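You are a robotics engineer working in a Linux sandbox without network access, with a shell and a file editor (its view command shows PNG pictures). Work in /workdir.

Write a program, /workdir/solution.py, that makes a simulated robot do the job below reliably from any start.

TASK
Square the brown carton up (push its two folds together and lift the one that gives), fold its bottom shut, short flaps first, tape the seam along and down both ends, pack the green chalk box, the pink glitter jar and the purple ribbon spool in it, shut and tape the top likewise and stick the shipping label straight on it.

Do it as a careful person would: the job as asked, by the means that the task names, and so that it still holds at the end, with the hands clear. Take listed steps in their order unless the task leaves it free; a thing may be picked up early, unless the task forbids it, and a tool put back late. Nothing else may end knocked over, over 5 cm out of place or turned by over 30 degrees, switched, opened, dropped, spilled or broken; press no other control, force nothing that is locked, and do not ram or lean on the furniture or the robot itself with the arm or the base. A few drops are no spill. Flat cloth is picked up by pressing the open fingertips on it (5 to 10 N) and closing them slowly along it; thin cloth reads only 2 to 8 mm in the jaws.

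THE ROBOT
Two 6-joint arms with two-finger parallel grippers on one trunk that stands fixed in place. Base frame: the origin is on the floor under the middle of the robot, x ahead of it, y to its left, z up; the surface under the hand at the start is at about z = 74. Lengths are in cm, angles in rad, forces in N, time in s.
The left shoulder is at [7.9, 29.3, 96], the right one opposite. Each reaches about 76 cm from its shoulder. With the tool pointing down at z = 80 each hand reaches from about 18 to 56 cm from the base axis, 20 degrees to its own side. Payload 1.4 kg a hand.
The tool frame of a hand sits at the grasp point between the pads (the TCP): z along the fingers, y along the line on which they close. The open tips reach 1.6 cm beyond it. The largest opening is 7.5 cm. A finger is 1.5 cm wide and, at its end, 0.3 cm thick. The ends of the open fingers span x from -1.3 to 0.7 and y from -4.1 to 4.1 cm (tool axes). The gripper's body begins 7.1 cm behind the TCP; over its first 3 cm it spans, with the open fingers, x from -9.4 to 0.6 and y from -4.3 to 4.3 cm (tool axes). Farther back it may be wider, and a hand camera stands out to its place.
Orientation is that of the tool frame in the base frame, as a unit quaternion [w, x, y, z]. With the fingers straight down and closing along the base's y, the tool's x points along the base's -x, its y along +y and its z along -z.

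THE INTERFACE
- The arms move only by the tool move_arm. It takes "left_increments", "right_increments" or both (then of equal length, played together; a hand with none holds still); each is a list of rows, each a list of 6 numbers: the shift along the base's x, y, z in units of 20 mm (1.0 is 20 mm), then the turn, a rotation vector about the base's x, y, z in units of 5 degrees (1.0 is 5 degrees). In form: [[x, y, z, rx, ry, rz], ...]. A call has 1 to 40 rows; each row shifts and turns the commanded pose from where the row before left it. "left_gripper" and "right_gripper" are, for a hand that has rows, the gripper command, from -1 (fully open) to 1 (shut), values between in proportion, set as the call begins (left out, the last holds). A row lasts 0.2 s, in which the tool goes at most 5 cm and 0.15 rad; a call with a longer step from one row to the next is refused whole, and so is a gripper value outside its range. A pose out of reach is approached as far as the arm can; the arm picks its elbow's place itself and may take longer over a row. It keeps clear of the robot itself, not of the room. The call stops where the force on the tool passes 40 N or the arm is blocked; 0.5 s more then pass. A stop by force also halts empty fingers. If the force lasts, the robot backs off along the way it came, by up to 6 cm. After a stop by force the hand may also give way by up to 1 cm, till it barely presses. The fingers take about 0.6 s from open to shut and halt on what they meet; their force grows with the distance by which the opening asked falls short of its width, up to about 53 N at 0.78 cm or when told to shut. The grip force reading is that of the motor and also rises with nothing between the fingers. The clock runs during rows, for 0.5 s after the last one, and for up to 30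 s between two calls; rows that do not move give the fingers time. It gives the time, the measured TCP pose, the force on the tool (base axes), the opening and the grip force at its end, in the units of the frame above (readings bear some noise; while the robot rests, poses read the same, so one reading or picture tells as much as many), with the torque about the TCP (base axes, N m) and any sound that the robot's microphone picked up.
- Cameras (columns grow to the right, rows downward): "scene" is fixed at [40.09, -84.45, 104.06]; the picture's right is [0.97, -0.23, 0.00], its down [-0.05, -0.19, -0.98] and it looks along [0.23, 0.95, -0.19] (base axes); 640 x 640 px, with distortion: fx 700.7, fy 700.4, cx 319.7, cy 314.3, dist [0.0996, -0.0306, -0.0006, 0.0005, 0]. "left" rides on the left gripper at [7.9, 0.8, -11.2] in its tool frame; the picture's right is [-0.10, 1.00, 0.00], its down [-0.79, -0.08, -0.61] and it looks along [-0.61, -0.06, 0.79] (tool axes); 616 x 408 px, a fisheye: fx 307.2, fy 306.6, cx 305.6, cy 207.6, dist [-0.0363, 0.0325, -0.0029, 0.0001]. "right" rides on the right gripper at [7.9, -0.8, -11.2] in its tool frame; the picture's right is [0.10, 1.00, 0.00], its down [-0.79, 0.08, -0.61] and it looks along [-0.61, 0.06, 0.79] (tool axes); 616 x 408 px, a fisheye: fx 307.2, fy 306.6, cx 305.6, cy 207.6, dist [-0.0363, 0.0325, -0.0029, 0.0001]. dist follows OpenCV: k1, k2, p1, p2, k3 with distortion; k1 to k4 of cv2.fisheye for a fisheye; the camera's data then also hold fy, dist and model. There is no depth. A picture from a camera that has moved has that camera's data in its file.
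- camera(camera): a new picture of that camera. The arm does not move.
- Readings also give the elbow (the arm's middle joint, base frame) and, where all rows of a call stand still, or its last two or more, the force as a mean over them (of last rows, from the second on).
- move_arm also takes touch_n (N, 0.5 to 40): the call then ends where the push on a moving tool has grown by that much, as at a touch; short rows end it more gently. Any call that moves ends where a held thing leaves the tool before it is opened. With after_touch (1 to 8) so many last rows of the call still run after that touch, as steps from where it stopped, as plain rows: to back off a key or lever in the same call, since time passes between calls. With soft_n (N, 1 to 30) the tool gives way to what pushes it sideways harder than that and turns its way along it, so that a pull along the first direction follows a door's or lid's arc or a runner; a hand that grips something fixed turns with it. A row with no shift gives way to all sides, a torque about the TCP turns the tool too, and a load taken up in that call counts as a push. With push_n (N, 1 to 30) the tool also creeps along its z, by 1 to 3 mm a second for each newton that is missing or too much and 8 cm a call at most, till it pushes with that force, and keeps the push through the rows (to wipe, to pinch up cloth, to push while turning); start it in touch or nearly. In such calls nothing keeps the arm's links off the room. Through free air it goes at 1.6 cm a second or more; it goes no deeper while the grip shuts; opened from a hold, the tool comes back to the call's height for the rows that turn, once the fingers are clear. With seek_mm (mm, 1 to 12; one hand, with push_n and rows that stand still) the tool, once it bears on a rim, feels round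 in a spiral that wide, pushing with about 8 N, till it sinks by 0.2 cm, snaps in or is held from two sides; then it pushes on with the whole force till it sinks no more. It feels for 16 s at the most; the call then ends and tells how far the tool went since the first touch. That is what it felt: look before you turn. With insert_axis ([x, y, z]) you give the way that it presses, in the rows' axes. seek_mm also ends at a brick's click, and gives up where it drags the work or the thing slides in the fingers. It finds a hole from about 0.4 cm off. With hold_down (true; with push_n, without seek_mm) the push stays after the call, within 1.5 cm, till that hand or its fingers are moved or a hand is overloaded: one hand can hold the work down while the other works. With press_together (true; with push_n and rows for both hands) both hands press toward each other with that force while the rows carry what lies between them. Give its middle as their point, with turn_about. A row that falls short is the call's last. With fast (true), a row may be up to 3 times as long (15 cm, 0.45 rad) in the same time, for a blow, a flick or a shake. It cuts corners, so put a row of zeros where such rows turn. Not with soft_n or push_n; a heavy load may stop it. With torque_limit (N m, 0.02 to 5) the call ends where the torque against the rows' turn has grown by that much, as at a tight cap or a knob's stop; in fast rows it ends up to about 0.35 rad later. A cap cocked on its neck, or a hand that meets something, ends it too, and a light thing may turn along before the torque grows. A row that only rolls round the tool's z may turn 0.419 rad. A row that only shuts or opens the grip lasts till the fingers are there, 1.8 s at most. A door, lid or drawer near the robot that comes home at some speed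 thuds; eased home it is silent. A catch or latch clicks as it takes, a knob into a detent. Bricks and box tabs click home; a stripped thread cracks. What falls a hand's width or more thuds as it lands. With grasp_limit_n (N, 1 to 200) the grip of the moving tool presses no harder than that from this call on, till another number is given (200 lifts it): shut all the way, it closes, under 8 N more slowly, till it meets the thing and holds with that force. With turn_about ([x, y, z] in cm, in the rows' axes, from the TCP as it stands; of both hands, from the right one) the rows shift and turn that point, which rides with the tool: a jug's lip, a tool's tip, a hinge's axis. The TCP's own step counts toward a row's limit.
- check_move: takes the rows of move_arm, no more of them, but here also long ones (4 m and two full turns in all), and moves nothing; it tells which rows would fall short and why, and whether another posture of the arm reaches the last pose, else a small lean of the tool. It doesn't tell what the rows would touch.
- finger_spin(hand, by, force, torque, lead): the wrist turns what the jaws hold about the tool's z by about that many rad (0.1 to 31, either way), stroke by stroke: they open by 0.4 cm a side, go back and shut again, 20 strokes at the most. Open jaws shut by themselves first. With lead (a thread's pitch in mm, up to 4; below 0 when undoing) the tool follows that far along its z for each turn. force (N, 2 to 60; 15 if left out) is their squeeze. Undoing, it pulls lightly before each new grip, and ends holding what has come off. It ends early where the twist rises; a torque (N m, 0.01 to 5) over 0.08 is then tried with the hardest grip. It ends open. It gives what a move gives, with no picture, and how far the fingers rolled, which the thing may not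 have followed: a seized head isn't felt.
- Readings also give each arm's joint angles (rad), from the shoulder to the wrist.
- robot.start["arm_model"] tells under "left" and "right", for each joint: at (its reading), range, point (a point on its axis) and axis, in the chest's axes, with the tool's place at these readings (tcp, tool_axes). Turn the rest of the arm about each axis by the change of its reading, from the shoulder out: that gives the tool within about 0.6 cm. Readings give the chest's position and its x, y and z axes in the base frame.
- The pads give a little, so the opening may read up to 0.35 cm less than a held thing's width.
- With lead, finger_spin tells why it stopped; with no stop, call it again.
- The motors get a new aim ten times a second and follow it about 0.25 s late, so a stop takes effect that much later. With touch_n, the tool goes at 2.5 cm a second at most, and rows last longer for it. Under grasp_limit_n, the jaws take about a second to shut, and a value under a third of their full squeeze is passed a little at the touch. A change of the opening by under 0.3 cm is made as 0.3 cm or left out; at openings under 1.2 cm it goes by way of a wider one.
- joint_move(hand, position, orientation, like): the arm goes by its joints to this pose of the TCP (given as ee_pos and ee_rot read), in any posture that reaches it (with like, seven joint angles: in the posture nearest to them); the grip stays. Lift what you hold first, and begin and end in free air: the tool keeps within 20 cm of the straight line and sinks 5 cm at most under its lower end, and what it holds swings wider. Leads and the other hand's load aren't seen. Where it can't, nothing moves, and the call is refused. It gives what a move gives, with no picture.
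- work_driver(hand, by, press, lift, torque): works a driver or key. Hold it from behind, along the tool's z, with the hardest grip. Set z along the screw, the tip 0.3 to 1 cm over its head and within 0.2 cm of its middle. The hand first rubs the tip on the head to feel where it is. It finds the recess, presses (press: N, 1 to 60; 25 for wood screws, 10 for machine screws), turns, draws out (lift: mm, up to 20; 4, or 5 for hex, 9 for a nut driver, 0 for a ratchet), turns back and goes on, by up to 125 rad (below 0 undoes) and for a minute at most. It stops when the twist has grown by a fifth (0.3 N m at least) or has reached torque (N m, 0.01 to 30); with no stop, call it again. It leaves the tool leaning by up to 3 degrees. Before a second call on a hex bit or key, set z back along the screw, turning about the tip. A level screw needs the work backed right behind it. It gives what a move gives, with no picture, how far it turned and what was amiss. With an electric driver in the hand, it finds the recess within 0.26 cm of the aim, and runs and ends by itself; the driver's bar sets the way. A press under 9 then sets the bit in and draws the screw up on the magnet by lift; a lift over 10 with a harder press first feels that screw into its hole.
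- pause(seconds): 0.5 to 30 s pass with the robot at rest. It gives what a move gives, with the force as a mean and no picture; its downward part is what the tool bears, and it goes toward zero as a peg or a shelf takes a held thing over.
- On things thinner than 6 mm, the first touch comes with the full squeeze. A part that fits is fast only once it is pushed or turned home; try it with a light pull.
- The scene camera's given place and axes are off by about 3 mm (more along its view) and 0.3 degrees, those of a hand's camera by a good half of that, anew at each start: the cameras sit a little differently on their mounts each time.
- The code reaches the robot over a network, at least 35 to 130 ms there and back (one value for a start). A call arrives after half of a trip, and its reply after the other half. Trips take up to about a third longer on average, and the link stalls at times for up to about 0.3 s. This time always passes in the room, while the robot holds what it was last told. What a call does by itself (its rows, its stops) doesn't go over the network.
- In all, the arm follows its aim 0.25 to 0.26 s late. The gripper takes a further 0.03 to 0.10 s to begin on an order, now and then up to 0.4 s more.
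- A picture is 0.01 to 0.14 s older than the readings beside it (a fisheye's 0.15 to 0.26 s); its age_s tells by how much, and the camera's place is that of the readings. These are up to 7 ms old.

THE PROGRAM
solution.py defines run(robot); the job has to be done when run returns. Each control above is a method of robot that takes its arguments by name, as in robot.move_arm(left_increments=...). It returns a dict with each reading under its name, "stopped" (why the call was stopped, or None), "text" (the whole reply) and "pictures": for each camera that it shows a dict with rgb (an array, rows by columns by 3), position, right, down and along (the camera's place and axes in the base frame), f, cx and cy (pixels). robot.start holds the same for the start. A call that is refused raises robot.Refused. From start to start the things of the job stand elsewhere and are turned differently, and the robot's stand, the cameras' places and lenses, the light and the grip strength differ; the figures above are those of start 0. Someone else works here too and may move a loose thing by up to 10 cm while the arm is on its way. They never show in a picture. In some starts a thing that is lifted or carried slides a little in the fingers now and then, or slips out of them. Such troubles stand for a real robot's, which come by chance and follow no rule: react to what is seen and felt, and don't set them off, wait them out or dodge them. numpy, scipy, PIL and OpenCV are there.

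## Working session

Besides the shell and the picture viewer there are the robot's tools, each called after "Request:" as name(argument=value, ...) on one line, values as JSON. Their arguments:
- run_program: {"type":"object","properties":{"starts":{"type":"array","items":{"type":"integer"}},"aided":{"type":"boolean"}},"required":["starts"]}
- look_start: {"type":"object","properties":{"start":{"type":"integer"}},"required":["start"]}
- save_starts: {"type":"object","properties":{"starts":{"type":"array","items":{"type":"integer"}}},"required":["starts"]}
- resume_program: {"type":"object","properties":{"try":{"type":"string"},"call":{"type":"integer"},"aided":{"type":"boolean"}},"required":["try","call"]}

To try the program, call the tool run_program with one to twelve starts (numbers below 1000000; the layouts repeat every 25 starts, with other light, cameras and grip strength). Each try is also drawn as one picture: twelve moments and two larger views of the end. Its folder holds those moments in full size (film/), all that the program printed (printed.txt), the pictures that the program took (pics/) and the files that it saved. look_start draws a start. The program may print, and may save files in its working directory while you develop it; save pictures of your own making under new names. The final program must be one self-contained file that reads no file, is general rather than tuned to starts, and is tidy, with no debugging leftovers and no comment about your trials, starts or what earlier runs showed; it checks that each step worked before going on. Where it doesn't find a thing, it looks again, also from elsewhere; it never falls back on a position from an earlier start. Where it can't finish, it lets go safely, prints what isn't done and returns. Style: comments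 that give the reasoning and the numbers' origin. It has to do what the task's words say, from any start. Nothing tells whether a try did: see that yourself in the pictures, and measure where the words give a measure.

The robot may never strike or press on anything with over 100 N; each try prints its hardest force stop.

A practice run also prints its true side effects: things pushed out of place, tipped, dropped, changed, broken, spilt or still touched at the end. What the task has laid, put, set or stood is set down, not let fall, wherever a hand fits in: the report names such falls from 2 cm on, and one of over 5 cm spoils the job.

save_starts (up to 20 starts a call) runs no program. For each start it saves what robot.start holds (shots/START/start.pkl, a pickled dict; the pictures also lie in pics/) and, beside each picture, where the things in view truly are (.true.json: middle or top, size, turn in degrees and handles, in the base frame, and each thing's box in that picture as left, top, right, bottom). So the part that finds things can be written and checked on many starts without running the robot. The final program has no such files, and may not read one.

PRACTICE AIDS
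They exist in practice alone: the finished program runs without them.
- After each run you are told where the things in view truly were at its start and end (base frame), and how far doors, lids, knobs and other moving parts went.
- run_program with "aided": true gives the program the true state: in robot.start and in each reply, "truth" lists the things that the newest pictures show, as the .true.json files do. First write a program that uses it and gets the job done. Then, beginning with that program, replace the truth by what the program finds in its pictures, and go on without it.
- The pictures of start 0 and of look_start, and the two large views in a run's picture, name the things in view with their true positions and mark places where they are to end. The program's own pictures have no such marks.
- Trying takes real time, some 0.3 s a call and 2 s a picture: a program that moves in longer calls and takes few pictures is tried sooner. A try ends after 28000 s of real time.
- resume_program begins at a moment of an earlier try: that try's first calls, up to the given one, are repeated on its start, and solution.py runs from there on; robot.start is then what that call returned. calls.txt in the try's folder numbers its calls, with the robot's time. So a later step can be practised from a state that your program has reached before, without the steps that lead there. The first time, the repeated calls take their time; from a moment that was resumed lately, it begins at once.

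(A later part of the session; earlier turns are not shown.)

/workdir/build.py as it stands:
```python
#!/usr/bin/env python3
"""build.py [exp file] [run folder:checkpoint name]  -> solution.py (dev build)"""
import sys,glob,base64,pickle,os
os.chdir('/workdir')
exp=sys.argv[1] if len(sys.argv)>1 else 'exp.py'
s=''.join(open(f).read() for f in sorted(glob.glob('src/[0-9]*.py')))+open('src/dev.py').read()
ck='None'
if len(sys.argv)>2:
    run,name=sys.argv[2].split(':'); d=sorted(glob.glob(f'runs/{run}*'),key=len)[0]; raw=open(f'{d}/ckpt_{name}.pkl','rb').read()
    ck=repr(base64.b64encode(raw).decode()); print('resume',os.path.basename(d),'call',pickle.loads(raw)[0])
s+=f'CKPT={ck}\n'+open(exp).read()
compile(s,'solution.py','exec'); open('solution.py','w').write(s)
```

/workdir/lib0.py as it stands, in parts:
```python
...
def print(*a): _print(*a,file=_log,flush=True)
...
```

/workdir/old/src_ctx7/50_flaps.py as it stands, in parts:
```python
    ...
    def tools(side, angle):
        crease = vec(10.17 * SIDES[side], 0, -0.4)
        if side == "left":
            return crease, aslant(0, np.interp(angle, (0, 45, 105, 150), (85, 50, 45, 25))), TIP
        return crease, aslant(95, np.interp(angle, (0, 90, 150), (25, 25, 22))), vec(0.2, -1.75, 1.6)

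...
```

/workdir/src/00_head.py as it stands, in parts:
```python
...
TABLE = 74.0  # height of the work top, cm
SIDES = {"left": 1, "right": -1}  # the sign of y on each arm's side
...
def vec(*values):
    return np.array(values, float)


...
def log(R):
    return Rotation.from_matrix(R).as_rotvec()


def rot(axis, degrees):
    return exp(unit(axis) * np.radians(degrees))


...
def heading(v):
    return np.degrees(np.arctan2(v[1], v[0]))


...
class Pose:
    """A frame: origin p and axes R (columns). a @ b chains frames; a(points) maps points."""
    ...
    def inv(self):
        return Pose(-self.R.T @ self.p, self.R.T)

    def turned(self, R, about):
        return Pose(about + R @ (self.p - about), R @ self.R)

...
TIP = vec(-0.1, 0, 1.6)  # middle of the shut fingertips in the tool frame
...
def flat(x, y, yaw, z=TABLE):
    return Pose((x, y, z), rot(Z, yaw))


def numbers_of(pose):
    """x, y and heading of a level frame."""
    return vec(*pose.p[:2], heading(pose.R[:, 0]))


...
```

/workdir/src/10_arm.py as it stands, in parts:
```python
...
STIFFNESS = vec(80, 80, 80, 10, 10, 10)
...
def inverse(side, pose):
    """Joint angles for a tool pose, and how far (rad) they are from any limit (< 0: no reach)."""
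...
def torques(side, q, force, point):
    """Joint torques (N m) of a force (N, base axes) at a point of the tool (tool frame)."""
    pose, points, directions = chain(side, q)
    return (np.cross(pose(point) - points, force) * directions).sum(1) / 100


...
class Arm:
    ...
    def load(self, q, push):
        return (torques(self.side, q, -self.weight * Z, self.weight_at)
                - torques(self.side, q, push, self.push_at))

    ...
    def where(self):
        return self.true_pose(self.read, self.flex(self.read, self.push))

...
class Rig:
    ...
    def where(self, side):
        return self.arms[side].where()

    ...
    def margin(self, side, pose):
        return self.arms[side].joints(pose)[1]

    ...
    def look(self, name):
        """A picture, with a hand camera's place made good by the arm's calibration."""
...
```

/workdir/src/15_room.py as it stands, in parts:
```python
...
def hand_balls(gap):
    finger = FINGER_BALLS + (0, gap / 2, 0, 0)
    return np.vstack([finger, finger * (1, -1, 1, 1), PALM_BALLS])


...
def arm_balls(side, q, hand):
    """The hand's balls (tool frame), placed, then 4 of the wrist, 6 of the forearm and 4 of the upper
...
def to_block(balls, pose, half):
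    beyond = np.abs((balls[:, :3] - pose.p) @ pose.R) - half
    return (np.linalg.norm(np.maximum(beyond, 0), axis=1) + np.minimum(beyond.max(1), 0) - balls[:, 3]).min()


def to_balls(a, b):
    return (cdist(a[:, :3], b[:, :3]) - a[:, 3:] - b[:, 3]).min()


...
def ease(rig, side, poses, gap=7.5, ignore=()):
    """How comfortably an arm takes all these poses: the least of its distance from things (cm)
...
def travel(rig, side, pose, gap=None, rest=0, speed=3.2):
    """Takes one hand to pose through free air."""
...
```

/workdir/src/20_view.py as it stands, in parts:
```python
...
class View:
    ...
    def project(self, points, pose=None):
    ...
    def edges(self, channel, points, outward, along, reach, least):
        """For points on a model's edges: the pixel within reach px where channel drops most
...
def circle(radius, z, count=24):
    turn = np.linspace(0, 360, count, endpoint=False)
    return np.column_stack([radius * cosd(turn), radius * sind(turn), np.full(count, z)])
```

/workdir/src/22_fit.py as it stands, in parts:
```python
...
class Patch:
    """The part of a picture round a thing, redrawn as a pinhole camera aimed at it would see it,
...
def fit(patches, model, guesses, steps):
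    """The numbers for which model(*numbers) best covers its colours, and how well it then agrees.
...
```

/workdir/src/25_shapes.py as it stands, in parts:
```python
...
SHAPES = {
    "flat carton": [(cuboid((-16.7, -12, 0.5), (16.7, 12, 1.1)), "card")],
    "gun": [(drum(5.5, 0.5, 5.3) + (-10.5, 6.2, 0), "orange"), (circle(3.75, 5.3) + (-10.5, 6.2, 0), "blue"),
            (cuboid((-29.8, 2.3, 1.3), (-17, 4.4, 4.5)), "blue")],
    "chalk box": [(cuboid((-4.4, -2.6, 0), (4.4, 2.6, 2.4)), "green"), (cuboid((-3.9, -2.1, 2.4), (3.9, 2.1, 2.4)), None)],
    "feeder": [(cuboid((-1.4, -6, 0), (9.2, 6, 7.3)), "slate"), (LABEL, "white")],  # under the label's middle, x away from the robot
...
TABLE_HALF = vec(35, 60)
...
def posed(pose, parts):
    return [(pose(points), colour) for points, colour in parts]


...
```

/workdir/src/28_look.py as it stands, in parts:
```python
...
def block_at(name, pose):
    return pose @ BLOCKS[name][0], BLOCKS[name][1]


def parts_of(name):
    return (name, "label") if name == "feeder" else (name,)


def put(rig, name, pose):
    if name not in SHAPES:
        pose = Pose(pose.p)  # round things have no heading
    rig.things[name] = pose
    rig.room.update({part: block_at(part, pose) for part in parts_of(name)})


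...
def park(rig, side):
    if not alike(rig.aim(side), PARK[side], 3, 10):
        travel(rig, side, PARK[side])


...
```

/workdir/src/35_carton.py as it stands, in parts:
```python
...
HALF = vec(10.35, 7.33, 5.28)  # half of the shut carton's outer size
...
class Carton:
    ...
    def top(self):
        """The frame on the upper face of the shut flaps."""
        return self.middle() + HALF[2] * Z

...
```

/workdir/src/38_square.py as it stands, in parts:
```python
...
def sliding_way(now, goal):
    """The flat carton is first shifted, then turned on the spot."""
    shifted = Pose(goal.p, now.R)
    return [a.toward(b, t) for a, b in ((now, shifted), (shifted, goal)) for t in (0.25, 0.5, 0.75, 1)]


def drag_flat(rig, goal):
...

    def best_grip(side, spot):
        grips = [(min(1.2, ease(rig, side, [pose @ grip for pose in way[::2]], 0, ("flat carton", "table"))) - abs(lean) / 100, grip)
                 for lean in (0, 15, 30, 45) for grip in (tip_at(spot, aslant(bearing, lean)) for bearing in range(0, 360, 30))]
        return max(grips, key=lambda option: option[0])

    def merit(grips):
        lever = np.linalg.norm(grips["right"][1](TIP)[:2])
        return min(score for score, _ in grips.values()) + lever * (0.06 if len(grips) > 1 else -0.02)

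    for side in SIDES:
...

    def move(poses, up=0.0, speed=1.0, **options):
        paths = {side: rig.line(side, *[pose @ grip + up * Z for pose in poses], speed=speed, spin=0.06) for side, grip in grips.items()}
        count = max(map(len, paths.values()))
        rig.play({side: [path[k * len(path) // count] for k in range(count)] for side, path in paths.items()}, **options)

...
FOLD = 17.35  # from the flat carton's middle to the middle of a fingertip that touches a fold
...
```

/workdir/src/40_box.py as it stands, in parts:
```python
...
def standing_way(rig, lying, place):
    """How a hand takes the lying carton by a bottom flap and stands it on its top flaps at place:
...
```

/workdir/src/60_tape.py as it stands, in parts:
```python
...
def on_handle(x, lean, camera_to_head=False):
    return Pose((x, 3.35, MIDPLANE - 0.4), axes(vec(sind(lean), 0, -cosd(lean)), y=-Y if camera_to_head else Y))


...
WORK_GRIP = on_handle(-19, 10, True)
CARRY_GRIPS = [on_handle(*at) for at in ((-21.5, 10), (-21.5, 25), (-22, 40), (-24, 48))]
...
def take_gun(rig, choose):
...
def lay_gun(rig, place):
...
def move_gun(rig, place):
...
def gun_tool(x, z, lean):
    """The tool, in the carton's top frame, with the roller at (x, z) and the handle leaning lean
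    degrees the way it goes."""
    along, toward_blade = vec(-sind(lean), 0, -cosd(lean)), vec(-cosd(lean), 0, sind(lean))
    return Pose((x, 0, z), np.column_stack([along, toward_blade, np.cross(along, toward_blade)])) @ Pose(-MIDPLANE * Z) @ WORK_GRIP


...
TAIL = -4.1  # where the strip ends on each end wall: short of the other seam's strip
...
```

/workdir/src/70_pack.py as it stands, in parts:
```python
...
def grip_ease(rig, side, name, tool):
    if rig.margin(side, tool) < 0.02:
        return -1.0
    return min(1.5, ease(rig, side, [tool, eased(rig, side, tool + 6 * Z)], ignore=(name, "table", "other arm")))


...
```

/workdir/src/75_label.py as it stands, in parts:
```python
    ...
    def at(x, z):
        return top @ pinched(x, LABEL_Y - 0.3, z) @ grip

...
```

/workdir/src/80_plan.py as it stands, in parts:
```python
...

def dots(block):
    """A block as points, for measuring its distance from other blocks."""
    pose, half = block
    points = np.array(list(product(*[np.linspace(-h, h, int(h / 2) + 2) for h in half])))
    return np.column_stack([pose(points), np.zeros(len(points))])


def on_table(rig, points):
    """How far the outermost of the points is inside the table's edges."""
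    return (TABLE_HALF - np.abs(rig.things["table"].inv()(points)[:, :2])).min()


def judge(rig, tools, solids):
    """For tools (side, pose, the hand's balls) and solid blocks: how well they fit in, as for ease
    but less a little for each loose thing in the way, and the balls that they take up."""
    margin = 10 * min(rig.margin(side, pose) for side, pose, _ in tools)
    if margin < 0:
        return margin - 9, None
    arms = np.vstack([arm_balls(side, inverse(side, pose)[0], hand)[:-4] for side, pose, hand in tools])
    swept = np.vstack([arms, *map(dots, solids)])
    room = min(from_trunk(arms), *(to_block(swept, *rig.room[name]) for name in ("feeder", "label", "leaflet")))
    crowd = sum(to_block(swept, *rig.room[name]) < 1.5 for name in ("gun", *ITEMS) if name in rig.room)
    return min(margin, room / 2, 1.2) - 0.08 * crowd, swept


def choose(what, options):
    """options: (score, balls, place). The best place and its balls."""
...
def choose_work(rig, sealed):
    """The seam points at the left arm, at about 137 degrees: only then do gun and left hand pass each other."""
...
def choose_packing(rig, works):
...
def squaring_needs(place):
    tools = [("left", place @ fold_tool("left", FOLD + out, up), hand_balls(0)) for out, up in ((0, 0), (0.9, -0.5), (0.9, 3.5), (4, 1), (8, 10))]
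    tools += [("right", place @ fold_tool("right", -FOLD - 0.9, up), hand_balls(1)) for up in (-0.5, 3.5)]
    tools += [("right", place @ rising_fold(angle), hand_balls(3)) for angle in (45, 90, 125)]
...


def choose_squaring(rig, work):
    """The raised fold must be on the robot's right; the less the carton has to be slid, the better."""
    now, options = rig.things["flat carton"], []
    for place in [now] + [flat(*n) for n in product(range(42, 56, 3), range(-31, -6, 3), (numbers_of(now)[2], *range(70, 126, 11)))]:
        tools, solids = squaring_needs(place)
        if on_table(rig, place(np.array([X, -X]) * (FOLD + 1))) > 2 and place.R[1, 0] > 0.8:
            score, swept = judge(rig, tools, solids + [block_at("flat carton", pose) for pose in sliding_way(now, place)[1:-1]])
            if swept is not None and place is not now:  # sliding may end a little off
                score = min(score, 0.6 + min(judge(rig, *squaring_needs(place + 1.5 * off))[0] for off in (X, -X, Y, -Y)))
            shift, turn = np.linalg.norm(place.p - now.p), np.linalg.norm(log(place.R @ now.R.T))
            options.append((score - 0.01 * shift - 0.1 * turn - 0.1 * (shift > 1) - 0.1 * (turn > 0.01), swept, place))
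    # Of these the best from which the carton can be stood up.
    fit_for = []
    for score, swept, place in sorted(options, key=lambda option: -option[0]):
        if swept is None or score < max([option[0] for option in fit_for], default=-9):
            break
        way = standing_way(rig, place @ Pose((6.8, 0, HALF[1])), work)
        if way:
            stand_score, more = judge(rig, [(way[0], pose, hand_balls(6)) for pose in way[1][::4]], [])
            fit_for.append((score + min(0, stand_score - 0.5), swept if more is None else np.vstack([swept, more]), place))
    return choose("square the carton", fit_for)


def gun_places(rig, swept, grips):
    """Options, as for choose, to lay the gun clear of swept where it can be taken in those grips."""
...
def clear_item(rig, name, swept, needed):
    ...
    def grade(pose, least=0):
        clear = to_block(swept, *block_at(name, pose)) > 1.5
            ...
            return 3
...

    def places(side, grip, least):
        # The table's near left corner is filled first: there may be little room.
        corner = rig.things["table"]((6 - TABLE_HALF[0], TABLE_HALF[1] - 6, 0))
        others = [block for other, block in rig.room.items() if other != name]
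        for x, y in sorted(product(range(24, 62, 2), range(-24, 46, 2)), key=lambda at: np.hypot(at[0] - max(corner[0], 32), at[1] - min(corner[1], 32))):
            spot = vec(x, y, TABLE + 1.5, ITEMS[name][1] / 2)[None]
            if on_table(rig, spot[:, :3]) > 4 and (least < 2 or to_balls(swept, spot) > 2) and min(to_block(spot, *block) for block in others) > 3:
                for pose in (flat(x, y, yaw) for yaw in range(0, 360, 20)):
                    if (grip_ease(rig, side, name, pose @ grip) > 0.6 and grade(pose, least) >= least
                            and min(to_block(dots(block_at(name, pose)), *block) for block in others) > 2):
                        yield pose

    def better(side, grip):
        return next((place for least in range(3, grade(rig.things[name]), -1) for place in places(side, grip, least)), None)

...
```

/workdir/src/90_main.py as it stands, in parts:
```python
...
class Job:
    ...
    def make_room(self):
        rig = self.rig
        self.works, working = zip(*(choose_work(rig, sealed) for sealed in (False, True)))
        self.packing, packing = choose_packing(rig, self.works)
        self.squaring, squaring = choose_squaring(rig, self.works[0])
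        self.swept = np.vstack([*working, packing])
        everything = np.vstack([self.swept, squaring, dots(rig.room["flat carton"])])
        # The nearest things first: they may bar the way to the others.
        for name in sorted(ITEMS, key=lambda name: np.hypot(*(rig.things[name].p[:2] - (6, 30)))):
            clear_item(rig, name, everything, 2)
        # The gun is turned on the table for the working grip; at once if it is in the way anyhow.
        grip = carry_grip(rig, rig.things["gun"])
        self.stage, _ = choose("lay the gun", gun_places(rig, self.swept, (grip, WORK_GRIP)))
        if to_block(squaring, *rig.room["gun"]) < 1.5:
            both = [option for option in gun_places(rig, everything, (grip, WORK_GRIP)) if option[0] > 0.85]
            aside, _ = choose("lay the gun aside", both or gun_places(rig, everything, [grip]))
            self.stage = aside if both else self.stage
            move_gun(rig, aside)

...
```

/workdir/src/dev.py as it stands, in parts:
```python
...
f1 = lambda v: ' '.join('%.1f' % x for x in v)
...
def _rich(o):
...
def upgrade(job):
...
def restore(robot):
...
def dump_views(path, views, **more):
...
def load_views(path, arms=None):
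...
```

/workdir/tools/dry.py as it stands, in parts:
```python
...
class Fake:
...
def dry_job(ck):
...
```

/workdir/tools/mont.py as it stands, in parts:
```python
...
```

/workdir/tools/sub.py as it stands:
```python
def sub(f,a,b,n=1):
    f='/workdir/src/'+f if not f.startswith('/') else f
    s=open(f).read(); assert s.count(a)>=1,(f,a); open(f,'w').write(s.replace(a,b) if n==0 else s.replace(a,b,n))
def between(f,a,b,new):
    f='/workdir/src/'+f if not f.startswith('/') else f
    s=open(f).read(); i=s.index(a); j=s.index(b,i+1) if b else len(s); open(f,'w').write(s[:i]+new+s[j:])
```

```bash
cd /workdir; echo "Rig.catch_up=lambda s,side: None" >> tools/dry.py; for f in runs/0[678][0-9]_*/log.txt; do if grep -q "arc 10" $f; then echo "$(basename $(dirname $f)) $(grep 'place to square' $f | tail -1 | cut -c30-) | $(grep -E 'ERR.*(arc|both|square_up)$' $f | head -3 | cut -c7-60 | tr '\n' ';') $(grep -A1 -E 'STOP' $f | grep -E 'TROUBLE.*(arc|square_up)' | cut -c1-90| head -2)"; fi; done | cut -c1-250 | tail -32
```

```text
068_start13 [ 48.  -25.   84.4] 0.9 |  
068_start8 [ 42.  -25.   89.4] 0.96 |  
079_start13 [ 48.  -25.   84.4] 0.9 |  
079_start16 [ 42. -16.  92.] 0.67 |  
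079_start8 [ 42.  -25.   89.4] 0.96 |  
082_start13 [ 48.  -25.   84.4] 0.9 | 109 right [0.079, -0.003, 0.03, 0.13] arc; 
082_start16 [ 42. -16.  92.] 0.67 | 135 left [0.087, -0.0, -0.042, -0.156] both;135 right [0.084, 0.06, 0.04, 0.13] both;136 right [0.069, 0.006, 0.03, 0.145] arc; 
082_start3 [ 45. -19.  92.] 0.88 | 142 left [0.082, -0.005, -0.034, -0.14] both;143 right [0.07, 0.002, 0.038, 0.126] arc;143 left [0.068, -0.017, -0.033, -0.155] arc; 
082_start8 [ 42.  -25.   89.4] 0.96 | 142 left [0.085, -0.003, -0.043, -0.136] both;142 right [0.075, 0.067, 0.051, 0.142] both;143 right [0.061, 0.009, 0.031, 0.177] arc; 
088_start100 [ 42. -22.  81.] 0.64 | 177 right [0.053, -0.003, 0.037, 0.133] arc; TROUBLE stopped in row 2 (right hand): the force on the tool passed its limit at 40 N (the
088_start104 [ 42.  -25.   71.8] 0.87 |  
088_start105 [ 45. -25.  81.] 0.86 | 168 right [0.091, 0.013, 0.032, 0.141] both;169 right [0.076, -0.04, 0.011, 0.172] arc;170 right [0.083, -0.032, -0.004, 0.159] arc; 
088_start106 [ 48. -25.  81.] 0.81 | 167 right [0.064, -0.005, 0.021, 0.127] arc; TROUBLE stopped in row 2 (right hand): the force on the tool passed its limit at 40 N (the
088_start107 [ 45. -22.  81.] 0.81 |  TROUBLE stopped in row 2 (right hand): the force on the tool passed its limit at 40 N (the
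TROUBLE stopped in row 2 (right hand): the force on the tool passed its limit at 40 N (the
088_start110 [ 42.  -28.   74.1] 0.98 | 122 right [0.068, -0.005, 0.039, 0.127] arc; 
```

```bash
cd /workdir; cat > /tmp/e4.py <<'EOF'
exec(open('/workdir/tools/sub.py').read())
sub('80_plan.py','''            shift, turn = np.linalg.norm(place.p - now.p)''','''            # The robot takes an arm for blocked once a joint yields by some 0.17 rad.
            strain = max(np.abs(torques(side, inverse(side, pose)[0], 16 * place.R[:, 0], TIP) / STIFFNESS)[:4].max() for side, pose, _ in tools[::5])
            score -= 8 * max(0, strain - 0.125)
            shift, turn = np.linalg.norm(place.p - now.p)''')
sub('38_square.py','''        return min(score for score, _ in grips.values()) + lever * (0.06 if len(grips) > 1 else -0.02)
''','''        score = min(score for score, _ in grips.values())
        if len(grips) == 1:
            return score - 0.02 * lever
        apart = min(to_balls(*(arm_balls(side, inverse(side, pose @ grip)[0], hand_balls(0)) for side, (_, grip) in grips.items())) for pose in way)
        return min(score, apart - 1.5) + 0.06 * lever
''')
sub('90_main.py','''            aside, _ = choose("lay the gun aside", both or gun_places(rig, everything, [grip]))
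''','''            grips = [other for other in CARRY_GRIPS if other is grip or min(rig.margin("right", place @ other) for place in (rig.things["gun"], self.stage)) > 0.15]
            aside, _ = choose("lay the gun aside", both or [option for grip in grips for option in gun_places(rig, everything, [grip])])
''')
EOF
python3 /tmp/e4.py; ./build.py; (python3 tools/dryrun.py 088_start111:1 088_start105:1 24 088_start100:1 088_start101:1 > /tmp/d1.txt 2>&1 &  python3 tools/dryrun.py 088_start106:1 088_start110:1 18 19 082_start16:1 > /tmp/d2.txt 2>&1; wait); cat /tmp/d1.txt /tmp/d2.txt | grep -v "stand \|fold and tape\|moves\|to pack\|arc:\|grip" | cut -c1-120; grep -h "CKPT 5" runs/088_start1*/log.txt runs/082*/log.txt; ls runs/088_start1*/ckpt_5.pkl
```

```text
== 088_start111:1
  place to square the carton [ 42. -25.  92.] 0.12
  place to lay the gun [ 53.  -50.9  24. ] 1.08
  place to lay the gun aside [ 83.8 -74.9 -12. ] 1.02
  dry#51 square_up:139  l e=[-0.07, 0.01, 0.03, 0.14] r e=[-0.07, -0.03, -0.03, -0.15]
time 29 rows 476
== 088_start105:1
  place to square the carton [ 42. -13.  92.] 0.68
TROUBLE found no place for the glitter jar ['<module>', 'make_room', 'clear_item']
time 18 rows 222
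== 24
  place to square the carton [ 42. -31.  81.] 0.34
  place to lay the gun [ 55.5 -50.8  36. ] 1.05
  dry#42 square_up:139  l e=[-0.09, -0.0, 0.02, 0.11] r e=[-0.07, -0.03, -0.04, -0.15]
time 24 rows 456
== 088_start100:1
  place to square the carton [ 45. -22.  81.] 0.59
  place to lay the gun [ 64.5 -50.8  36. ] 1.1
  place to lay the gun aside [ 59. -69.  12.] 0.98
time 26 rows 458
== 088_start101:1
  place to square the carton [ 48. -22.  81.] 0.51
  place to lay the gun [ 59.  -62.9  24. ] 1.09
  place to lay the gun aside [ 53. -72.  12.] 1.03
time 31 rows 827
== 088_start106:1
  place to square the carton [ 48. -25.  81.] 0.68
  place to lay the gun [ 64.5 -50.8  36. ] 1.11
  place to lay the gun aside [ 68. -72.  12.] 1.08
  dry#37 drag_flat:70  r m=0.10 arm=0.5
  dry#38 move:67  r m=0.11 arm=-0.3
  dry#51 square_up:139  r e=[-0.08, -0.02, -0.03, -0.11]
time 35 rows 525
== 088_start110:1
  place to square the carton [ 42.  -25.   74.1] 0.79
  place to lay the gun [ 62.  -56.9  24. ] 1.11
  place to lay the gun aside [ 53. -72.  12.] 0.97
  dry#34 square_up:139  r e=[-0.06, -0.02, -0.03, -0.11]
time 25 rows 338
== 18
  place to square the carton [ 42. -16. 103.] -0.17
  place to lay the gun [ 53.  -47.9  24. ] 1.09
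  dry#51 square_up:139  l e=[-0.05, 0.01, 0.04, 0.15] r e=[-0.07, -0.03, -0.03, -0.14]
time 23 rows 453
== 19
  place to square the carton [ 45. -28.  81.] 0.44
  place to lay the gun [ 56.  -65.9  24. ] 1.12
  place to lay the gun aside [ 82.2 -66.1   0. ] 1.07
  dry#42 square_up:139  r e=[-0.07, -0.02, -0.03, -0.13]
time 37 rows 428
== 082_start16:1
  place to square the carton [ 48. -16.  81.] 0.63
  place to lay the gun [ 62.  -56.9  24. ] 1.07
time 25 rows 565
CKPT 5 261 576.8
CKPT 5 226 483.2
CKPT 5 250 533.4
CKPT 5 292 610.7
CKPT 5 217 493.6
CKPT 5 190 414.5
CKPT 5 217 458.0
CKPT 5 225 455.5
runs/088_start100/ckpt_5.pkl
runs/088_start104/ckpt_5.pkl
runs/088_start106/ckpt_5.pkl
runs/088_start107/ckpt_5.pkl
runs/088_start110/ckpt_5.pkl
```

```bash
cd /workdir; cat > /tmp/q1.py <<'EOF'
exec(open('/workdir/tools/dry.py').read())
def get(k):
    if ':' in k: return dry_job(k)
    rig=_rich(pickle.load(open(f'/tmp/stock_{k}.pkl','rb'))); rig.robot=Fake(); job=Job(rig); job.gun_home=rig.things['gun']; upgrade(job); return job
note=lambda *a:None
ims=[]
for k in sys.argv[1:]:
    job=get(k); rig=job.rig
    works, working = zip(*(choose_work(rig, sealed) for sealed in (False, True))); pk,packing=choose_packing(rig,works); sw=np.vstack([*working,packing])
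    now=rig.things['flat carton']; rows=[]
    spots=np.array([(x,y,TABLE+1.5,2.6) for x,y in product(range(24,60,2),range(-10,46,2))]); spots=spots[[on_table(rig,s[None,:3])>4 and min(to_block(s[None],*rig.room[n]) for n in ('feeder','label','leaflet'))>3 for s in spots]]
    def count(s): return int(((cdist(spots[:,:3],s[:,:3])-s[:,3]-2.6).min(1)>2).sum())
    for place in [now] + [flat(*n) for n in product(range(42, 56, 3), range(-37, -6, 3), (numbers_of(now)[2], *range(70, 126, 11)))]:
        tools, solids = squaring_needs(place)
        if on_table(rig, place(np.array([X, -X]) * (FOLD + 1))) > 2 and place.R[1, 0] > 0.8:
            score, swept = judge(rig, tools, solids + [block_at("flat carton", pose) for pose in sliding_way(now, place)[1:-1]])
            if swept is None or score<0: continue
            rob=min(judge(rig, *squaring_needs(place + 1.5 * off))[0] for off in (X, -X, Y, -Y))
            strain = max(np.abs(torques(side, inverse(side, pose)[0], 16 * place.R[:, 0], TIP) / STIFFNESS)[:4].max() for side, pose, _ in tools[::5])
            way = standing_way(rig, place @ Pose((6.8, 0, HALF[1])), works[0])
            ss=judge(rig, [(way[0], pose, hand_balls(6)) for pose in way[1][::4]], [])[0] if way else -99
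            if way: rows.append((min(score,rob+0.6)-8*max(0,strain-0.125)+min(0,ss-0.5),f'{f1(numbers_of(place))} score {score:.2f} rob {rob:.2f} strain {strain:.3f} stand {ss:.2f} spots {count(np.vstack([sw,swept]))}'))
    print('==',k,f1(numbers_of(now)),'spots',count(sw))
    for r in sorted(rows,reverse=True)[:6]: print('  %.2f'%r[0],r[1])
EOF
(python3 /tmp/q1.py 18 088_start111:1 088_start105:1 > /tmp/d1.txt 2>&1 & python3 /tmp/q1.py 24 088_start101:1 19 > /tmp/d2.txt 2>&1; wait); cat /tmp/d1.txt /tmp/d2.txt
```

```text
== 18 53.4 -20.0 124.9 spots 112
  0.19 42.0 -16.0 103.0 score 0.88 rob 0.12 strain 0.192 stand 0.75 spots 77
  0.16 42.0 -13.0 103.0 score 0.62 rob -0.05 strain 0.174 stand 0.75 spots 63
  0.14 42.0 -31.0 81.0 score 0.61 rob 0.07 strain 0.184 stand 0.66 spots 112
  0.07 42.0 -10.0 103.0 score 0.36 rob -0.31 strain 0.153 stand 0.75 spots 50
  0.06 42.0 -7.0 103.0 score 0.11 rob -0.34 strain 0.130 stand 0.75 spots 35
  -0.29 42.0 -25.0 92.0 score 0.19 rob -0.19 strain 0.186 stand 0.59 spots 110
== 088_start111:1 48.3 -35.7 74.5 spots 82
  0.47 42.0 -25.0 92.0 score 0.96 rob 0.54 strain 0.186 stand 0.62 spots 81
  0.02 42.0 -22.0 92.0 score 0.41 rob 0.50 strain 0.173 stand 0.56 spots 74
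  -0.21 42.0 -28.0 81.0 score 0.16 rob -0.34 strain 0.172 stand 0.63 spots 81
  -0.40 42.0 -31.0 81.0 score 0.07 rob -0.21 strain 0.184 stand 0.61 spots 81
  -9.70 42.0 -34.0 81.0 score 0.29 rob -9.75 strain 0.194 stand 0.61 spots 82
== 088_start105:1 50.2 -30.2 120.5 spots 68
  1.12 42.0 -13.0 92.0 score 1.12 rob 1.04 strain 0.123 stand 0.95 spots 26
  1.12 42.0 -10.0 92.0 score 1.12 rob 1.04 strain 0.103 stand 0.95 spots 20
  1.04 48.0 -13.0 92.0 score 1.04 rob 0.96 strain 0.110 stand 1.20 spots 13
  1.04 45.0 -13.0 92.0 score 1.04 rob 1.04 strain 0.116 stand 0.96 spots 17
  1.04 45.0 -10.0 92.0 score 1.04 rob 0.96 strain 0.097 stand 0.96 spots 9
  1.04 42.0 -7.0 92.0 score 1.04 rob 1.04 strain 0.081 stand 0.91 spots 14
== 24 44.3 -39.1 64.3 spots 41
  0.65 42.0 -31.0 81.0 score 1.12 rob 0.81 strain 0.184 stand 0.61 spots 40
  -0.18 42.0 -28.0 81.0 score 0.29 rob -0.40 strain 0.172 stand 0.63 spots 40
  -0.30 45.0 -28.0 81.0 score 0.03 rob -0.62 strain 0.161 stand 0.74 spots 40
  -8.90 45.0 -31.0 81.0 score 0.81 rob -9.11 strain 0.173 stand 0.67 spots 40
== 088_start101:1 53.5 -20.6 -169.9 spots 143
  0.96 48.0 -22.0 81.0 score 0.96 rob 0.88 strain 0.122 stand 1.20 spots 123
  0.88 48.0 -19.0 81.0 score 0.88 rob 0.74 strain 0.104 stand 1.20 spots 117
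  0.88 48.0 -13.0 92.0 score 0.88 rob 0.29 strain 0.110 stand 1.20 spots 91
  0.88 45.0 -19.0 81.0 score 0.88 rob 0.88 strain 0.114 stand 1.20 spots 116
  0.88 45.0 -16.0 81.0 score 0.88 rob 0.81 strain 0.095 stand 1.20 spots 105
  0.88 45.0 -13.0 92.0 score 0.88 rob 0.88 strain 0.116 stand 0.96 spots 91
== 19 36.6 -13.1 93.8 spots 217
  0.83 45.0 -28.0 81.0 score 1.12 rob 1.12 strain 0.161 stand 1.02 spots 216
  0.75 42.0 -25.0 81.0 score 1.07 rob 0.42 strain 0.159 stand 0.66 spots 216
  0.74 42.0 -28.0 81.0 score 1.12 rob 1.12 strain 0.172 stand 0.66 spots 216
  0.66 42.0 -22.0 92.0 score 1.04 rob 0.61 strain 0.173 stand 0.59 spots 204
  0.65 42.0 -31.0 81.0 score 1.12 rob 0.54 strain 0.184 stand 0.66 spots 217
  0.62 42.0 -22.0 93.8 score 1.04 rob 0.72 strain 0.177 stand 0.83 spots 203
```

```bash
cd /workdir; cat > /tmp/e5.py <<'EOF'
exec(open('/workdir/tools/sub.py').read())
sub('80_plan.py','''            # The robot takes an arm for blocked once a joint yields by some 0.17 rad.
''','''            # The robot may take an arm for blocked once a joint yields by some 0.2 rad.
''')
sub('80_plan.py','''            score -= 8 * max(0, strain - 0.125)
''','''            score -= 5 * max(0, strain - 0.14)
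''')
sub('80_plan.py','def choose_squaring(rig, work):','''def free_spots(rig, swept, blocks):
    """Places for a thing to pack, clear of swept and the blocks. The table's near left corner
    comes first: there may be little room."""
    corner = rig.things["table"]((6 - TABLE_HALF[0], TABLE_HALF[1] - 6, 0))
    for x, y in sorted(product(range(24, 62, 2), range(-24, 46, 2)), key=lambda at: np.hypot(at[0] - max(corner[0], 32), at[1] - min(corner[1], 32))):
        spot = vec(x, y, TABLE + 1.5, 2.6)[None]
        if on_table(rig, spot[:, :3]) > 4 and min(to_block(spot, *block) for block in blocks) > 3 and (swept is None or to_balls(swept, spot) > 2):
            yield x, y


def choose_squaring(rig, work, needed):''')
sub('80_plan.py','''    # Of these the best from which the carton can be stood up.
''','''    # Of these the best from which the carton can be stood up, and which leaves the things room (15 spots each).
''')
sub('80_plan.py','''            fit_for.append((score + min(0, stand_score - 0.5), swept if more is None else np.vstack([swept, more]), place))
''','''            swept = swept if more is None else np.vstack([swept, more])
            room = sum(y > -10 for _, y in free_spots(rig, np.vstack([swept, needed]), [rig.room[name] for name in STAYING]))
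            fit_for.append((score + min(0, stand_score - 0.5) + 0.03 * min(0, room - 50), swept, place))
''')
sub('80_plan.py','for name in ("feeder", "label", "leaflet")','for name in STAYING')
sub('80_plan.py','def dots(block):','''STAYING = "feeder", "label", "leaflet"


def dots(block):''')
between('80_plan.py','''        # The table's near left corner is filled first''','''    def better(''','''        others = [block for other, block in rig.room.items() if other != name]
        for spot, yaw in product(free_spots(rig, swept if least > 1 else None, others), range(0, 360, 20)):
            pose = flat(*spot, yaw)
            if (grip_ease(rig, side, name, pose @ grip) > 0.6 and grade(pose, least) >= least
                    and min(to_block(dots(block_at(name, pose)), *block) for block in others) > 2):
                yield pose

''')
sub('90_main.py','''        self.squaring, squaring = choose_squaring(rig, self.works[0])
        self.swept = np.vstack([*working, packing])
''','''        self.swept = np.vstack([*working, packing])
        self.squaring, squaring = choose_squaring(rig, self.works[0], self.swept)
''')
EOF
python3 /tmp/e5.py; cat > exp.py <<'EOF'
def experiment(robot):
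    job=restore(robot); rig=job.rig; carton=job.carton; top=carton.top()
    park(rig,'left'); move_gun(rig,job.stage); note('staged')
    for k,(dx,dz,lean) in enumerate(((0,0,10),(1.0,0,10),(0,0,16),(-1,0.4,4))):
        grip=on_handle(-19+dx,lean,True)+dz*Z
        take_gun(rig,lambda g:grip)
        V=[]; held=rig.arms['right'].held
        def shot():
            rig.grip('right',0); rig.arms['right'].held=np.zeros((0,4)); V.append(rig.look('right')); rig.arms['right'].held=held
            T.append((rig.where('right'),rig.robot.truth.get('blue tape gun')))
        T=[]; shot()
        travel(rig,'right',top@gun_tool(-15,TAIL,-10),speed=2.2); shot()
        dump_views(f'gun{k}.pkl',V,grip=grip,T=T)
        lay_gun(rig,job.stage)
EOF
./build.py exp.py 088_start110:5;  (python3 tools/dryrun.py 088_start111:1 088_start105:1 24 > /tmp/d1.txt 2>&1 &  python3 tools/dryrun.py 088_start106:1 18 19 > /tmp/d2.txt 2>&1; wait); cat /tmp/d1.txt /tmp/d2.txt | grep -v "stand \|fold and tape\|to pack\|arc:\|grip\|lay the\|square_up" | cut -c1-120
```

```text
resume 088_start110 call 217
== 088_start111:1
  place to square the carton [ 42. -25.  92.] 0.38
  moves glitter jar left [36.7 -5.8  0. ] [38. 22. 20.] 3
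  moves chalk box left [46.2  2.1 97. ] [48. 24. 60.] 3
time 31 rows 476
== 088_start105:1
  place to square the carton [ 42. -16.  92.] 0.7
  moves chalk box left [43.9  5.9 72.2] [38. 20. 40.] 3
  moves glitter jar left [59.8 10.9  0. ] [50. 20. 40.] 3
  moves glitter jar left [50. 20.  0.] [50. 20. 40.] 3
  moves glitter jar left [50. 20.  0.] [50. 20. 40.] 3
  moves glitter jar left [50. 20.  0.] [50. 20. 40.] 3
TROUBLE found no place for the glitter jar ['<module>', 'make_room', 'clear_item']
time 19 rows 247
== 24
  place to square the carton [ 42. -31.  81.] 0.38
  moves chalk box left [ 38.    1.  -20.7] [ 42.  24. 100.] 3
  moves glitter jar left [ 53.1 -16.4   0. ] [52. 24.  0.] 3
time 22 rows 456
== 088_start106:1
  place to square the carton [ 48. -25.  81.] 0.77
  moves chalk box left [31.3  0.5 94.9] [32. 30. 60.] 3
  moves glitter jar left [44.5  2.3  0. ] [  40.   26. -100.] 3
  dry#37 drag_flat:70  r m=0.10 arm=0.5
  dry#38 move:67  r m=0.11 arm=-0.3
time 37 rows 525
== 18
  place to square the carton [ 42. -16. 103.] 0.1
  moves chalk box left [45.9 19.7 63. ] [32. 26. 60.] 3
  moves glitter jar left [34.2 -2.8  0. ] [40. 22. 40.] 3
  moves ribbon spool left [46.2  3.8  0. ] [48. 26. 80.] 3
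time 23 rows 452
== 19
  place to square the carton [ 42.  -22.   93.8] 0.65
  moves chalk box left [ 41.4  11.4 -14.1] [40. 32. 80.] 3
time 24 rows 334
```

```bash
cd /workdir; cat > /tmp/e6.py <<'EOF'
exec(open('/workdir/tools/sub.py').read())
sub('28_look.py','''def put(rig, name, pose):
    if name not in SHAPES:
        pose = Pose(pose.p)  # round things have no heading
    rig.things[name] = pose
''','''def put(rig, name, pose):
    rig.things[name] = pose = plain(name, pose)
''')
sub('28_look.py','''def parts_of(name):''','''def plain(name, pose):
    """Round things have no heading."""
    return pose if name in SHAPES else Pose(pose.p)


def parts_of(name):''')
sub('80_plan.py','grade(pose, least) >= least','grade(plain(name, pose), least) >= least')
between('38_square.py','''    def best_grip(side, spot):''','''    def move(poses''','''    def grips_at(side, spot):
        """The eight easiest ways to touch a spot: their ease, the grip, and the arm's balls along the way."""
        grips = [(min(1.2, ease(rig, side, [pose @ grip for pose in way[::2]], 0, ("flat carton", "table"))) - lean / 100, grip)
                 for lean in (0, 15, 30, 45) for grip in (tip_at(spot, aslant(bearing, lean)) for bearing in range(0, 360, 30))]
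        return [(score, grip, [arm_balls(side, inverse(side, pose @ grip)[0], hand_balls(0)) for pose in way[::2]])
                for score, grip in sorted(grips, key=lambda option: -option[0])[:8]]

    def merit(hands):
        scores, grips, balls = zip(*hands)
        lever = np.linalg.norm(grips[0](TIP)[:2])
        if len(hands) == 1:
            return scores[0] - 0.02 * lever
        return min(*scores, min(map(to_balls, *balls)) - 1.5) + 0.06 * lever

    for side in SIDES:
        park(rig, side)
    hands = max((hands for option in spots for hands in product(*(grips_at(*spot) for spot in option.items()))), key=merit)
    grips = {side: grip for side, (_, grip, _) in zip(spots[0], hands)}

''')
EOF
python3 /tmp/e6.py; ./build.py exp.py 088_start110:5;  (python3 tools/dryrun.py 088_start105:1 088_start100:1 > /tmp/d1.txt 2>&1 &  python3 tools/dryrun.py 088_start106:1 088_start101:1 > /tmp/d2.txt 2>&1; wait); cat /tmp/d1.txt /tmp/d2.txt | grep -v "stand \|fold and tape\|to pack\|arc:\|grip\|lay the\|square_up" | cut -c1-120
```

```text
resume 088_start110 call 217
== 088_start105:1
  place to square the carton [ 42. -16.  92.] 0.7
  moves chalk box left [43.9  5.9 72.2] [38. 20. 40.] 3
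  moves glitter jar left [59.8 10.9  0. ] [50. 22.  0.] 3
  moves ribbon spool left [58.6 -4.1  0. ] [54. 14.  0.] 3
time 23 rows 470
== 088_start100:1
  place to square the carton [ 45. -22.  81.] 0.65
  dry#24 move:68  l m=0.10 arm=0.2
time 25 rows 469
== 088_start106:1
  place to square the carton [ 48. -25.  81.] 0.77
  moves chalk box left [31.3  0.5 94.9] [32. 30. 60.] 3
  moves glitter jar left [44.5  2.3  0. ] [  40.   26. -100.] 3
  dry#37 drag_flat:71  r m=0.10 arm=0.5
  dry#38 move:68  r m=0.11 arm=-0.3
time 35 rows 525
== 088_start101:1
  place to square the carton [ 48. -22.  81.] 0.51
  moves glitter jar left [44.8  4.9  0. ] [38. 32. 40.] 3
  moves chalk box left [38.4 -4.5 10.2] [46. 28. 40.] 3
  moves ribbon spool left [57.3  1.1  0. ] [38. 20.  0.] 3
time 30 rows 827
```

Request:
resume_program(try="088_start110", call=217, aided=true)

```text
start 110: the program ran to its end; ended at 722 s after 124 calls; force stops 0; side effects: prize chalk on the floor; picture: runs/092_start110/film.png
truly, at the start (base frame, cm): brown carton middle [49.2, -19.2, 74.2], turned -106.0 degrees; green chalk box middle [48.7, 8.8, 75.2], turned -13.0 degrees; brown carton inside top [44.9, -18.0, 81.3], turned -106.0 degrees; pink glitter jar middle [35.9, 12.8, 75.8], turned 70.0 degrees; purple ribbon spool middle [43.0, 20.8, 75.4], turned 109.0 degrees; shipping label middle [61.8, 13.7, 81.5], turned -65.0 degrees; brown carton front bottom flap middle [40.9, -16.8, 74.2], turned to 0.0 degrees (shut 90.0, open 0.0); brown carton left bottom flap middle [42.1, -14.0, 74.8], turned to 0.0 degrees (shut 90.0, open 0.0); brown carton back bottom flap middle [37.1, -30.3, 75.1], turned to 0.0 degrees (shut 90.0, open 0.0); brown carton right bottom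 flap middle [36.6, -33.3, 74.4], turned to -0.0 degrees (shut 90.0, open 0.0); brown carton left wall middle [50.1, -16.3, 74.8], turned to 2.0 degrees (shut 90.0, open 0.0); brown carton back wall middle [45.4, -32.6, 75.1], turned to 178.0 degrees (shut 90.0, open 0.0); brown carton left top flap middle [58.0, -18.6, 74.8], turned to 0.0 degrees (shut 90.0, open 0.0); brown carton front top flap middle [57.5, -21.6, 74.2], turned to 0.0 degrees (shut 90.0, open 0.0); brown carton back top flap middle [53.7, -35.0, 75.1], turned to 0.0 degrees (shut 90.0, open 0.0); leaflet middle [74.3, -20.0, 87.3], turned -105.0 degrees
truly, at the end (base frame, cm): brown carton middle [44.1, -17.2, 86.1], turned -40.0 degrees; green chalk box middle [27.1, 0.3, 2.6], turned -81.0 degrees; brown carton inside top [48.8, -11.8, 90.6], turned -40.0 degrees; pink glitter jar middle [35.9, 12.8, 75.8], turned 70.0 degrees; purple ribbon spool middle [43.0, 20.8, 75.4], turned 109.0 degrees; shipping label middle [61.8, 13.7, 81.5], turned -65.0 degrees; blue tape gun middle [42.3, -70.9, 76.9], turned 10.0 degrees
truly, parts that move: brown carton front bottom flap turns from 90 (shut) to 0 (open) degrees: 0 at the start, -2.4 to 74 on the way, 39.6 at the end; brown carton left bottom flap turns from 90 (shut) to 0 (open) degrees: 0 at the start, 0 to 149.8 on the way, 90.2 at the end; brown carton back bottom flap turns from 90 (shut) to 0 (open) degrees: 0 at the start, -10.8 to 75.2 on the way, 40.3 at the end; brown carton right bottom flap turns from 90 (shut) to 0 (open) degrees: -0 at the start, -0 to 156.8 on the way, 94.3 at the end; brown carton left wall turns from 90 (shut) to 0 (open) degrees: 2 at the start, 2 to 133 on the way, 87.2 at the end; brown carton back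 wall turns from 90 (shut) to 0 (open) degrees: 178 at the start, 47 to 178 on the way, 92.8 at the end; brown carton left top flap turns from 90 (shut) to 0 (open) degrees: 0 at the start, 0 to 0 on the way, 0 at the end; brown carton front top flap turns from 90 (shut) to 0 (open) degrees: 0 at the start, 0 to 3.2 on the way, 0.6 at the end
```

```bash
cd /workdir; cut -c1-150 runs/092_start110/log.txt | head -60; cat > /tmp/v1.py <<'EOF'
exec(open('/workdir/tools/dev.py').read())
ims=[]
for k in range(4):
    V,M=load_views(f'/workdir/runs/092_start110/gun{k}.pkl')
    ims.append(np.hstack([v.rgb for v in V]))
cv2.imwrite('/workdir/view/a.png',cv2.resize(np.vstack(ims[:2]),None,fx=0.8,fy=0.8)[...,::-1])
EOF
rm -f view/a.png; python3 /tmp/v1.py
```

```text
  catch up 218 left [-0.2  0.2  0.8] [ 0.9 -0.3  0.7]
staged
  sees gun [ 55.8 -72.8  10.4] 0.72 2
  hover 225 gun [ 0.3 -0.   0.6] 0.72
      err 0.8 0.1 yaw 0.1
  hover 231 gun [-0.3 -0.2 -1. ] 0.68
      err 0.6 0.1 yaw -1.0
#233 gun r tip 36.8 -72.8 74.6 lag 0.1 0.2 -0.3 (0 0 0) F (1 0 0) g 2.18
    gun centre off -0.9 -0.1 0.3 yaw 10.0 tilt 0
  catch up 238 right [-0.3 -0.1 -0.8] [ 0.2  1.2 -0.2]
    gun centre off -1.1 -0.2 0.4 yaw 12.0 tilt 1
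  sees gun [ 54.3 -76.4   2.8] 0.79 2
  catch up 254 right [ 0.2 -0.1  0.9] [-0.2  0.4  0.9]
  hover 256 gun [ 0.3 -0.  -0.6] 0.7
      err 0.7 0.1 yaw 0.2
  hover 262 gun [-0.3 -0.1 -0.9] 0.69
      err 0.5 -0.0 yaw -0.7
  !! margin 262 right 0.01 [-1.1  1.1  1.1  0.9  1.4  2. ]
  !! margin 263 right 0.01 [-1.1  1.1  1.1  0.9  1.4  2. ]
#264 gun r tip 36.5 -73.6 74.7 lag 0.1 -0.0 -0.2 (0 0 1) F (3 -6 0) g 2.18
  !! margin 264 right 0.01 [-1.1  1.1  1.1  0.9  1.4  2. ]
    gun centre off -0.5 -0.2 0.3 yaw 2.0 tilt 1
  !! margin 265 right 0.01 [-1.1  1.   1.   1.   1.4  2. ]
  !! margin 267 right 0.01 [-1.1  0.8  1.   1.   1.4  2. ]
  catch up 269 right [-0.2  0.1 -0.9] [ 0.4  1.3 -0.2]
    gun centre off -0.6 -0.2 0.3 yaw 12.0 tilt 1
  sees gun [ 56.3 -73.7  10.7] 0.78 2
  catch up 285 right [ 0.1 -0.1  0.8] [-0.4  0.8  1.2]
  hover 287 gun [ 0.3 -0.1 -0.5] 0.77
      err 0.7 0.1 yaw 0.2
  hover 293 gun [-0.2 -0.1 -0.7] 0.76
      err 0.6 0.0 yaw -0.5
#295 gun r tip 37.5 -73.5 74.5 lag 0.0 0.1 -0.4 (0 0 0) F (1 -3 0) g 2.18
    gun centre off -0.5 -0.1 0.6 yaw 9.0 tilt 1
  catch up 300 right [-0.1  0.  -0.6] [ 0.1  0.8 -0. ]
    gun centre off -0.6 -0.2 0.6 yaw 12.0 tilt 0
  sees gun [ 55.6 -72.4  12.1] 0.76 2
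  catch up 314 right [ 0.2 -0.   0.6] [-0.5  0.2  0.8]
  hover 316 gun [ 0.3 -0.5 -2. ] 0.61
      err 0.9 0.2 yaw -0.8
  hover 322 gun [-0.2  0.  -0.4] 0.59
      err 0.7 0.0 yaw -1.2
#324 gun r tip 35.3 -72.8 75.2 lag -0.3 0.1 -0.1 (0 0 0) F (0 1 0) g 2.18
    gun centre off -0.6 -0.2 0.2 yaw 9.0 tilt 1
  catch up 329 right [-0.2  0.1 -1.1] [ 0.5  1.5 -0.1]
  catch up 334 right [ 0.  -0.3  1. ] [-0.2  1.3  1.5]
    gun centre off -0.6 -0.1 0.3 yaw 12.0 tilt 0
```

View /workdir/view/a.png

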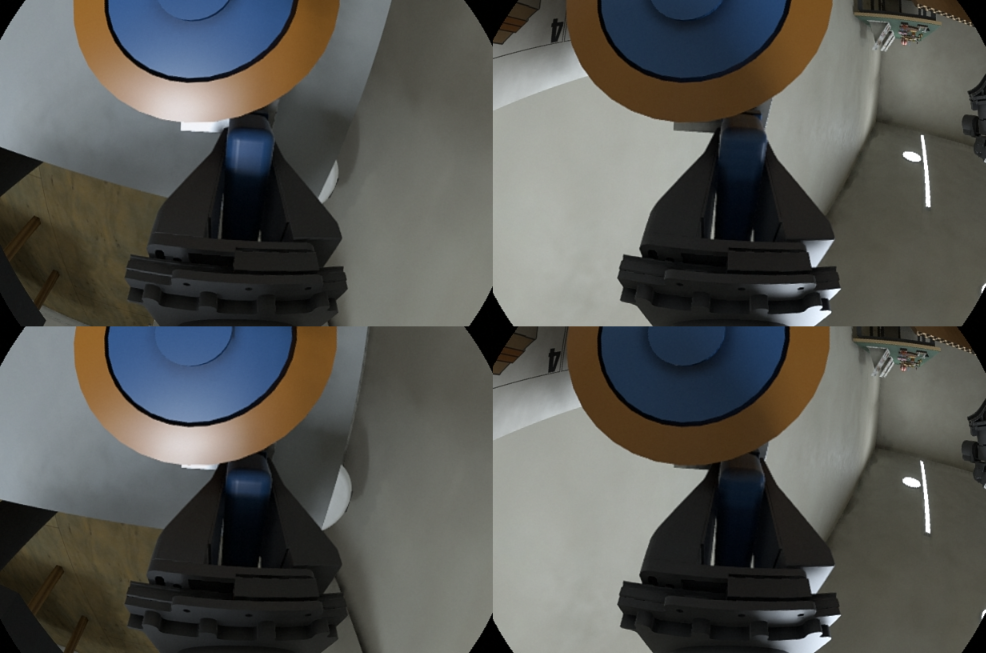

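```bash
cd /workdir; cat > /tmp/v2.py <<'EOF'
exec(open('/workdir/tools/dev.py').read())
def slid(dx,dz,pitch): return (WORK_GRIP+(dx,0,dz)).turned(rot(Y,pitch),WORK_GRIP.p+(dx,0,dz))
for k in range(4):
    V,M=load_views(f'/workdir/runs/092_start110/gun{k}.pkl')
    for v,(tool,t) in zip(V,M['T']):
        pts=[(5.5,'orange'),(3.75,'blue')]
        patches=[Patch(v,(tool@WORK_GRIP.inv())((-12.5,6.2,5.3)),7)]
        def model(*n): return posed(tool@slid(*n).inv(),SHAPES['gun'][:2])
        n,q=fit(patches,model,[(0,0,0)],vec(1,0.5,5))
        n2,q2=fit(patches,lambda a,b: model(a,0,b),[(0,0)],vec(1,5))
        # edges
        def edgefit(free):
            x=np.array(n) if free else vec(n2[0],0,n2[1]); dy=0
            for reach in (8,4):
                g=tool@slid(*x).inv(); obs=[]
                for r,ch in ((5.5,v.chroma[...,0]-v.chroma[...,1]),(3.75,v.chroma[...,1]-v.chroma[...,0])):
                    c=circle(r,0,90); P=c+(-10.5,6.2,5.3); out=c/r
                    px,nm,ok=v.edges(ch,g(P),out@g.R.T,np.cross(Z,out)@g.R.T,reach,0.1); obs.append((P[ok],px[ok],nm[ok]))
                P,px,nm=map(np.concatenate,zip(*obs))
                f=lambda u: np.r_[((v.project((tool@slid(*u[:3]).inv())(P+(0,u[3],0)))-px)*nm).sum(1),0 if free else 100*u[1]]
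                s=least_squares(f,np.r_[x,0],loss='soft_l1'); x=s.x[:3]
            return f'{f1(s.x)} n{len(P)} rms {np.sqrt(np.mean(s.fun**2)):.1f}'
        print(k,'true',f1(M['grip'].p-WORK_GRIP.p),'%.0f'%np.degrees(log(M['grip'].R@WORK_GRIP.R.T))[1],'| region',f1(n),'%.2f'%q,'|',f1(n2),'%.2f'%q2,'| edge',edgefit(1),'|',edgefit(0),t['tilt'])
EOF
python3 /tmp/v2.py
```

```text
0 true 0.0 0.0 0.0 0 | region 2.7 7.0 56.1 0.70 | 0.3 0.1 0.58 | edge 3.3 7.3 59.2 -0.1 n59 rms 2.9 | 0.3 -0.0 1.7 -0.1 n84 rms 0.8 0
0 true 0.0 0.0 0.0 0 | region 0.5 0.4 0.7 0.90 | 0.5 -1.3 0.89 | edge 0.4 0.2 2.5 -0.2 n88 rms 0.8 | 0.4 0.0 0.7 -0.2 n87 rms 0.8 92
1 true 1.0 0.0 0.0 0 | region 2.6 5.9 49.0 0.69 | 0.9 0.1 0.60 | edge 2.9 6.1 52.3 -0.1 n60 rms 2.5 | 1.1 -0.0 1.1 -0.1 n92 rms 0.8 1
1 true 1.0 0.0 0.0 0 | region 1.2 0.9 5.1 0.90 | 1.3 -2.8 0.89 | edge 1.1 0.2 1.2 -0.2 n91 rms 0.6 | 1.2 0.0 -0.3 -0.2 n92 rms 0.8 92
2 true 0.0 0.0 0.0 -6 | region -0.2 3.8 24.6 0.71 | 0.0 -5.5 0.66 | edge 0.0 -0.3 -4.6 -0.2 n83 rms 0.6 | -0.0 -0.0 -2.6 -0.2 n83 rms 0.9 1
2 true 0.0 0.0 0.0 -6 | region 0.1 0.6 -1.9 0.91 | 0.3 -7.5 0.90 | edge 0.1 -0.1 -4.5 -0.2 n85 rms 0.7 | 0.1 -0.0 -3.8 -0.2 n85 rms 0.8 97
3 true -1.0 0.0 0.4 6 | region 3.5 8.7 67.1 0.65 | -0.8 1.3 0.48 | edge 3.6 8.9 68.1 -0.0 n59 rms 3.3 | -0.9 0.0 3.8 -0.1 n69 rms 0.7 1
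3 true -1.0 0.0 0.4 6 | region -0.9 1.5 11.6 0.90 | -0.5 -0.9 0.87 | edge -0.9 0.9 9.3 -0.2 n76 rms 0.5 | -0.7 0.0 2.1 -0.2 n74 rms 1.4 86
```

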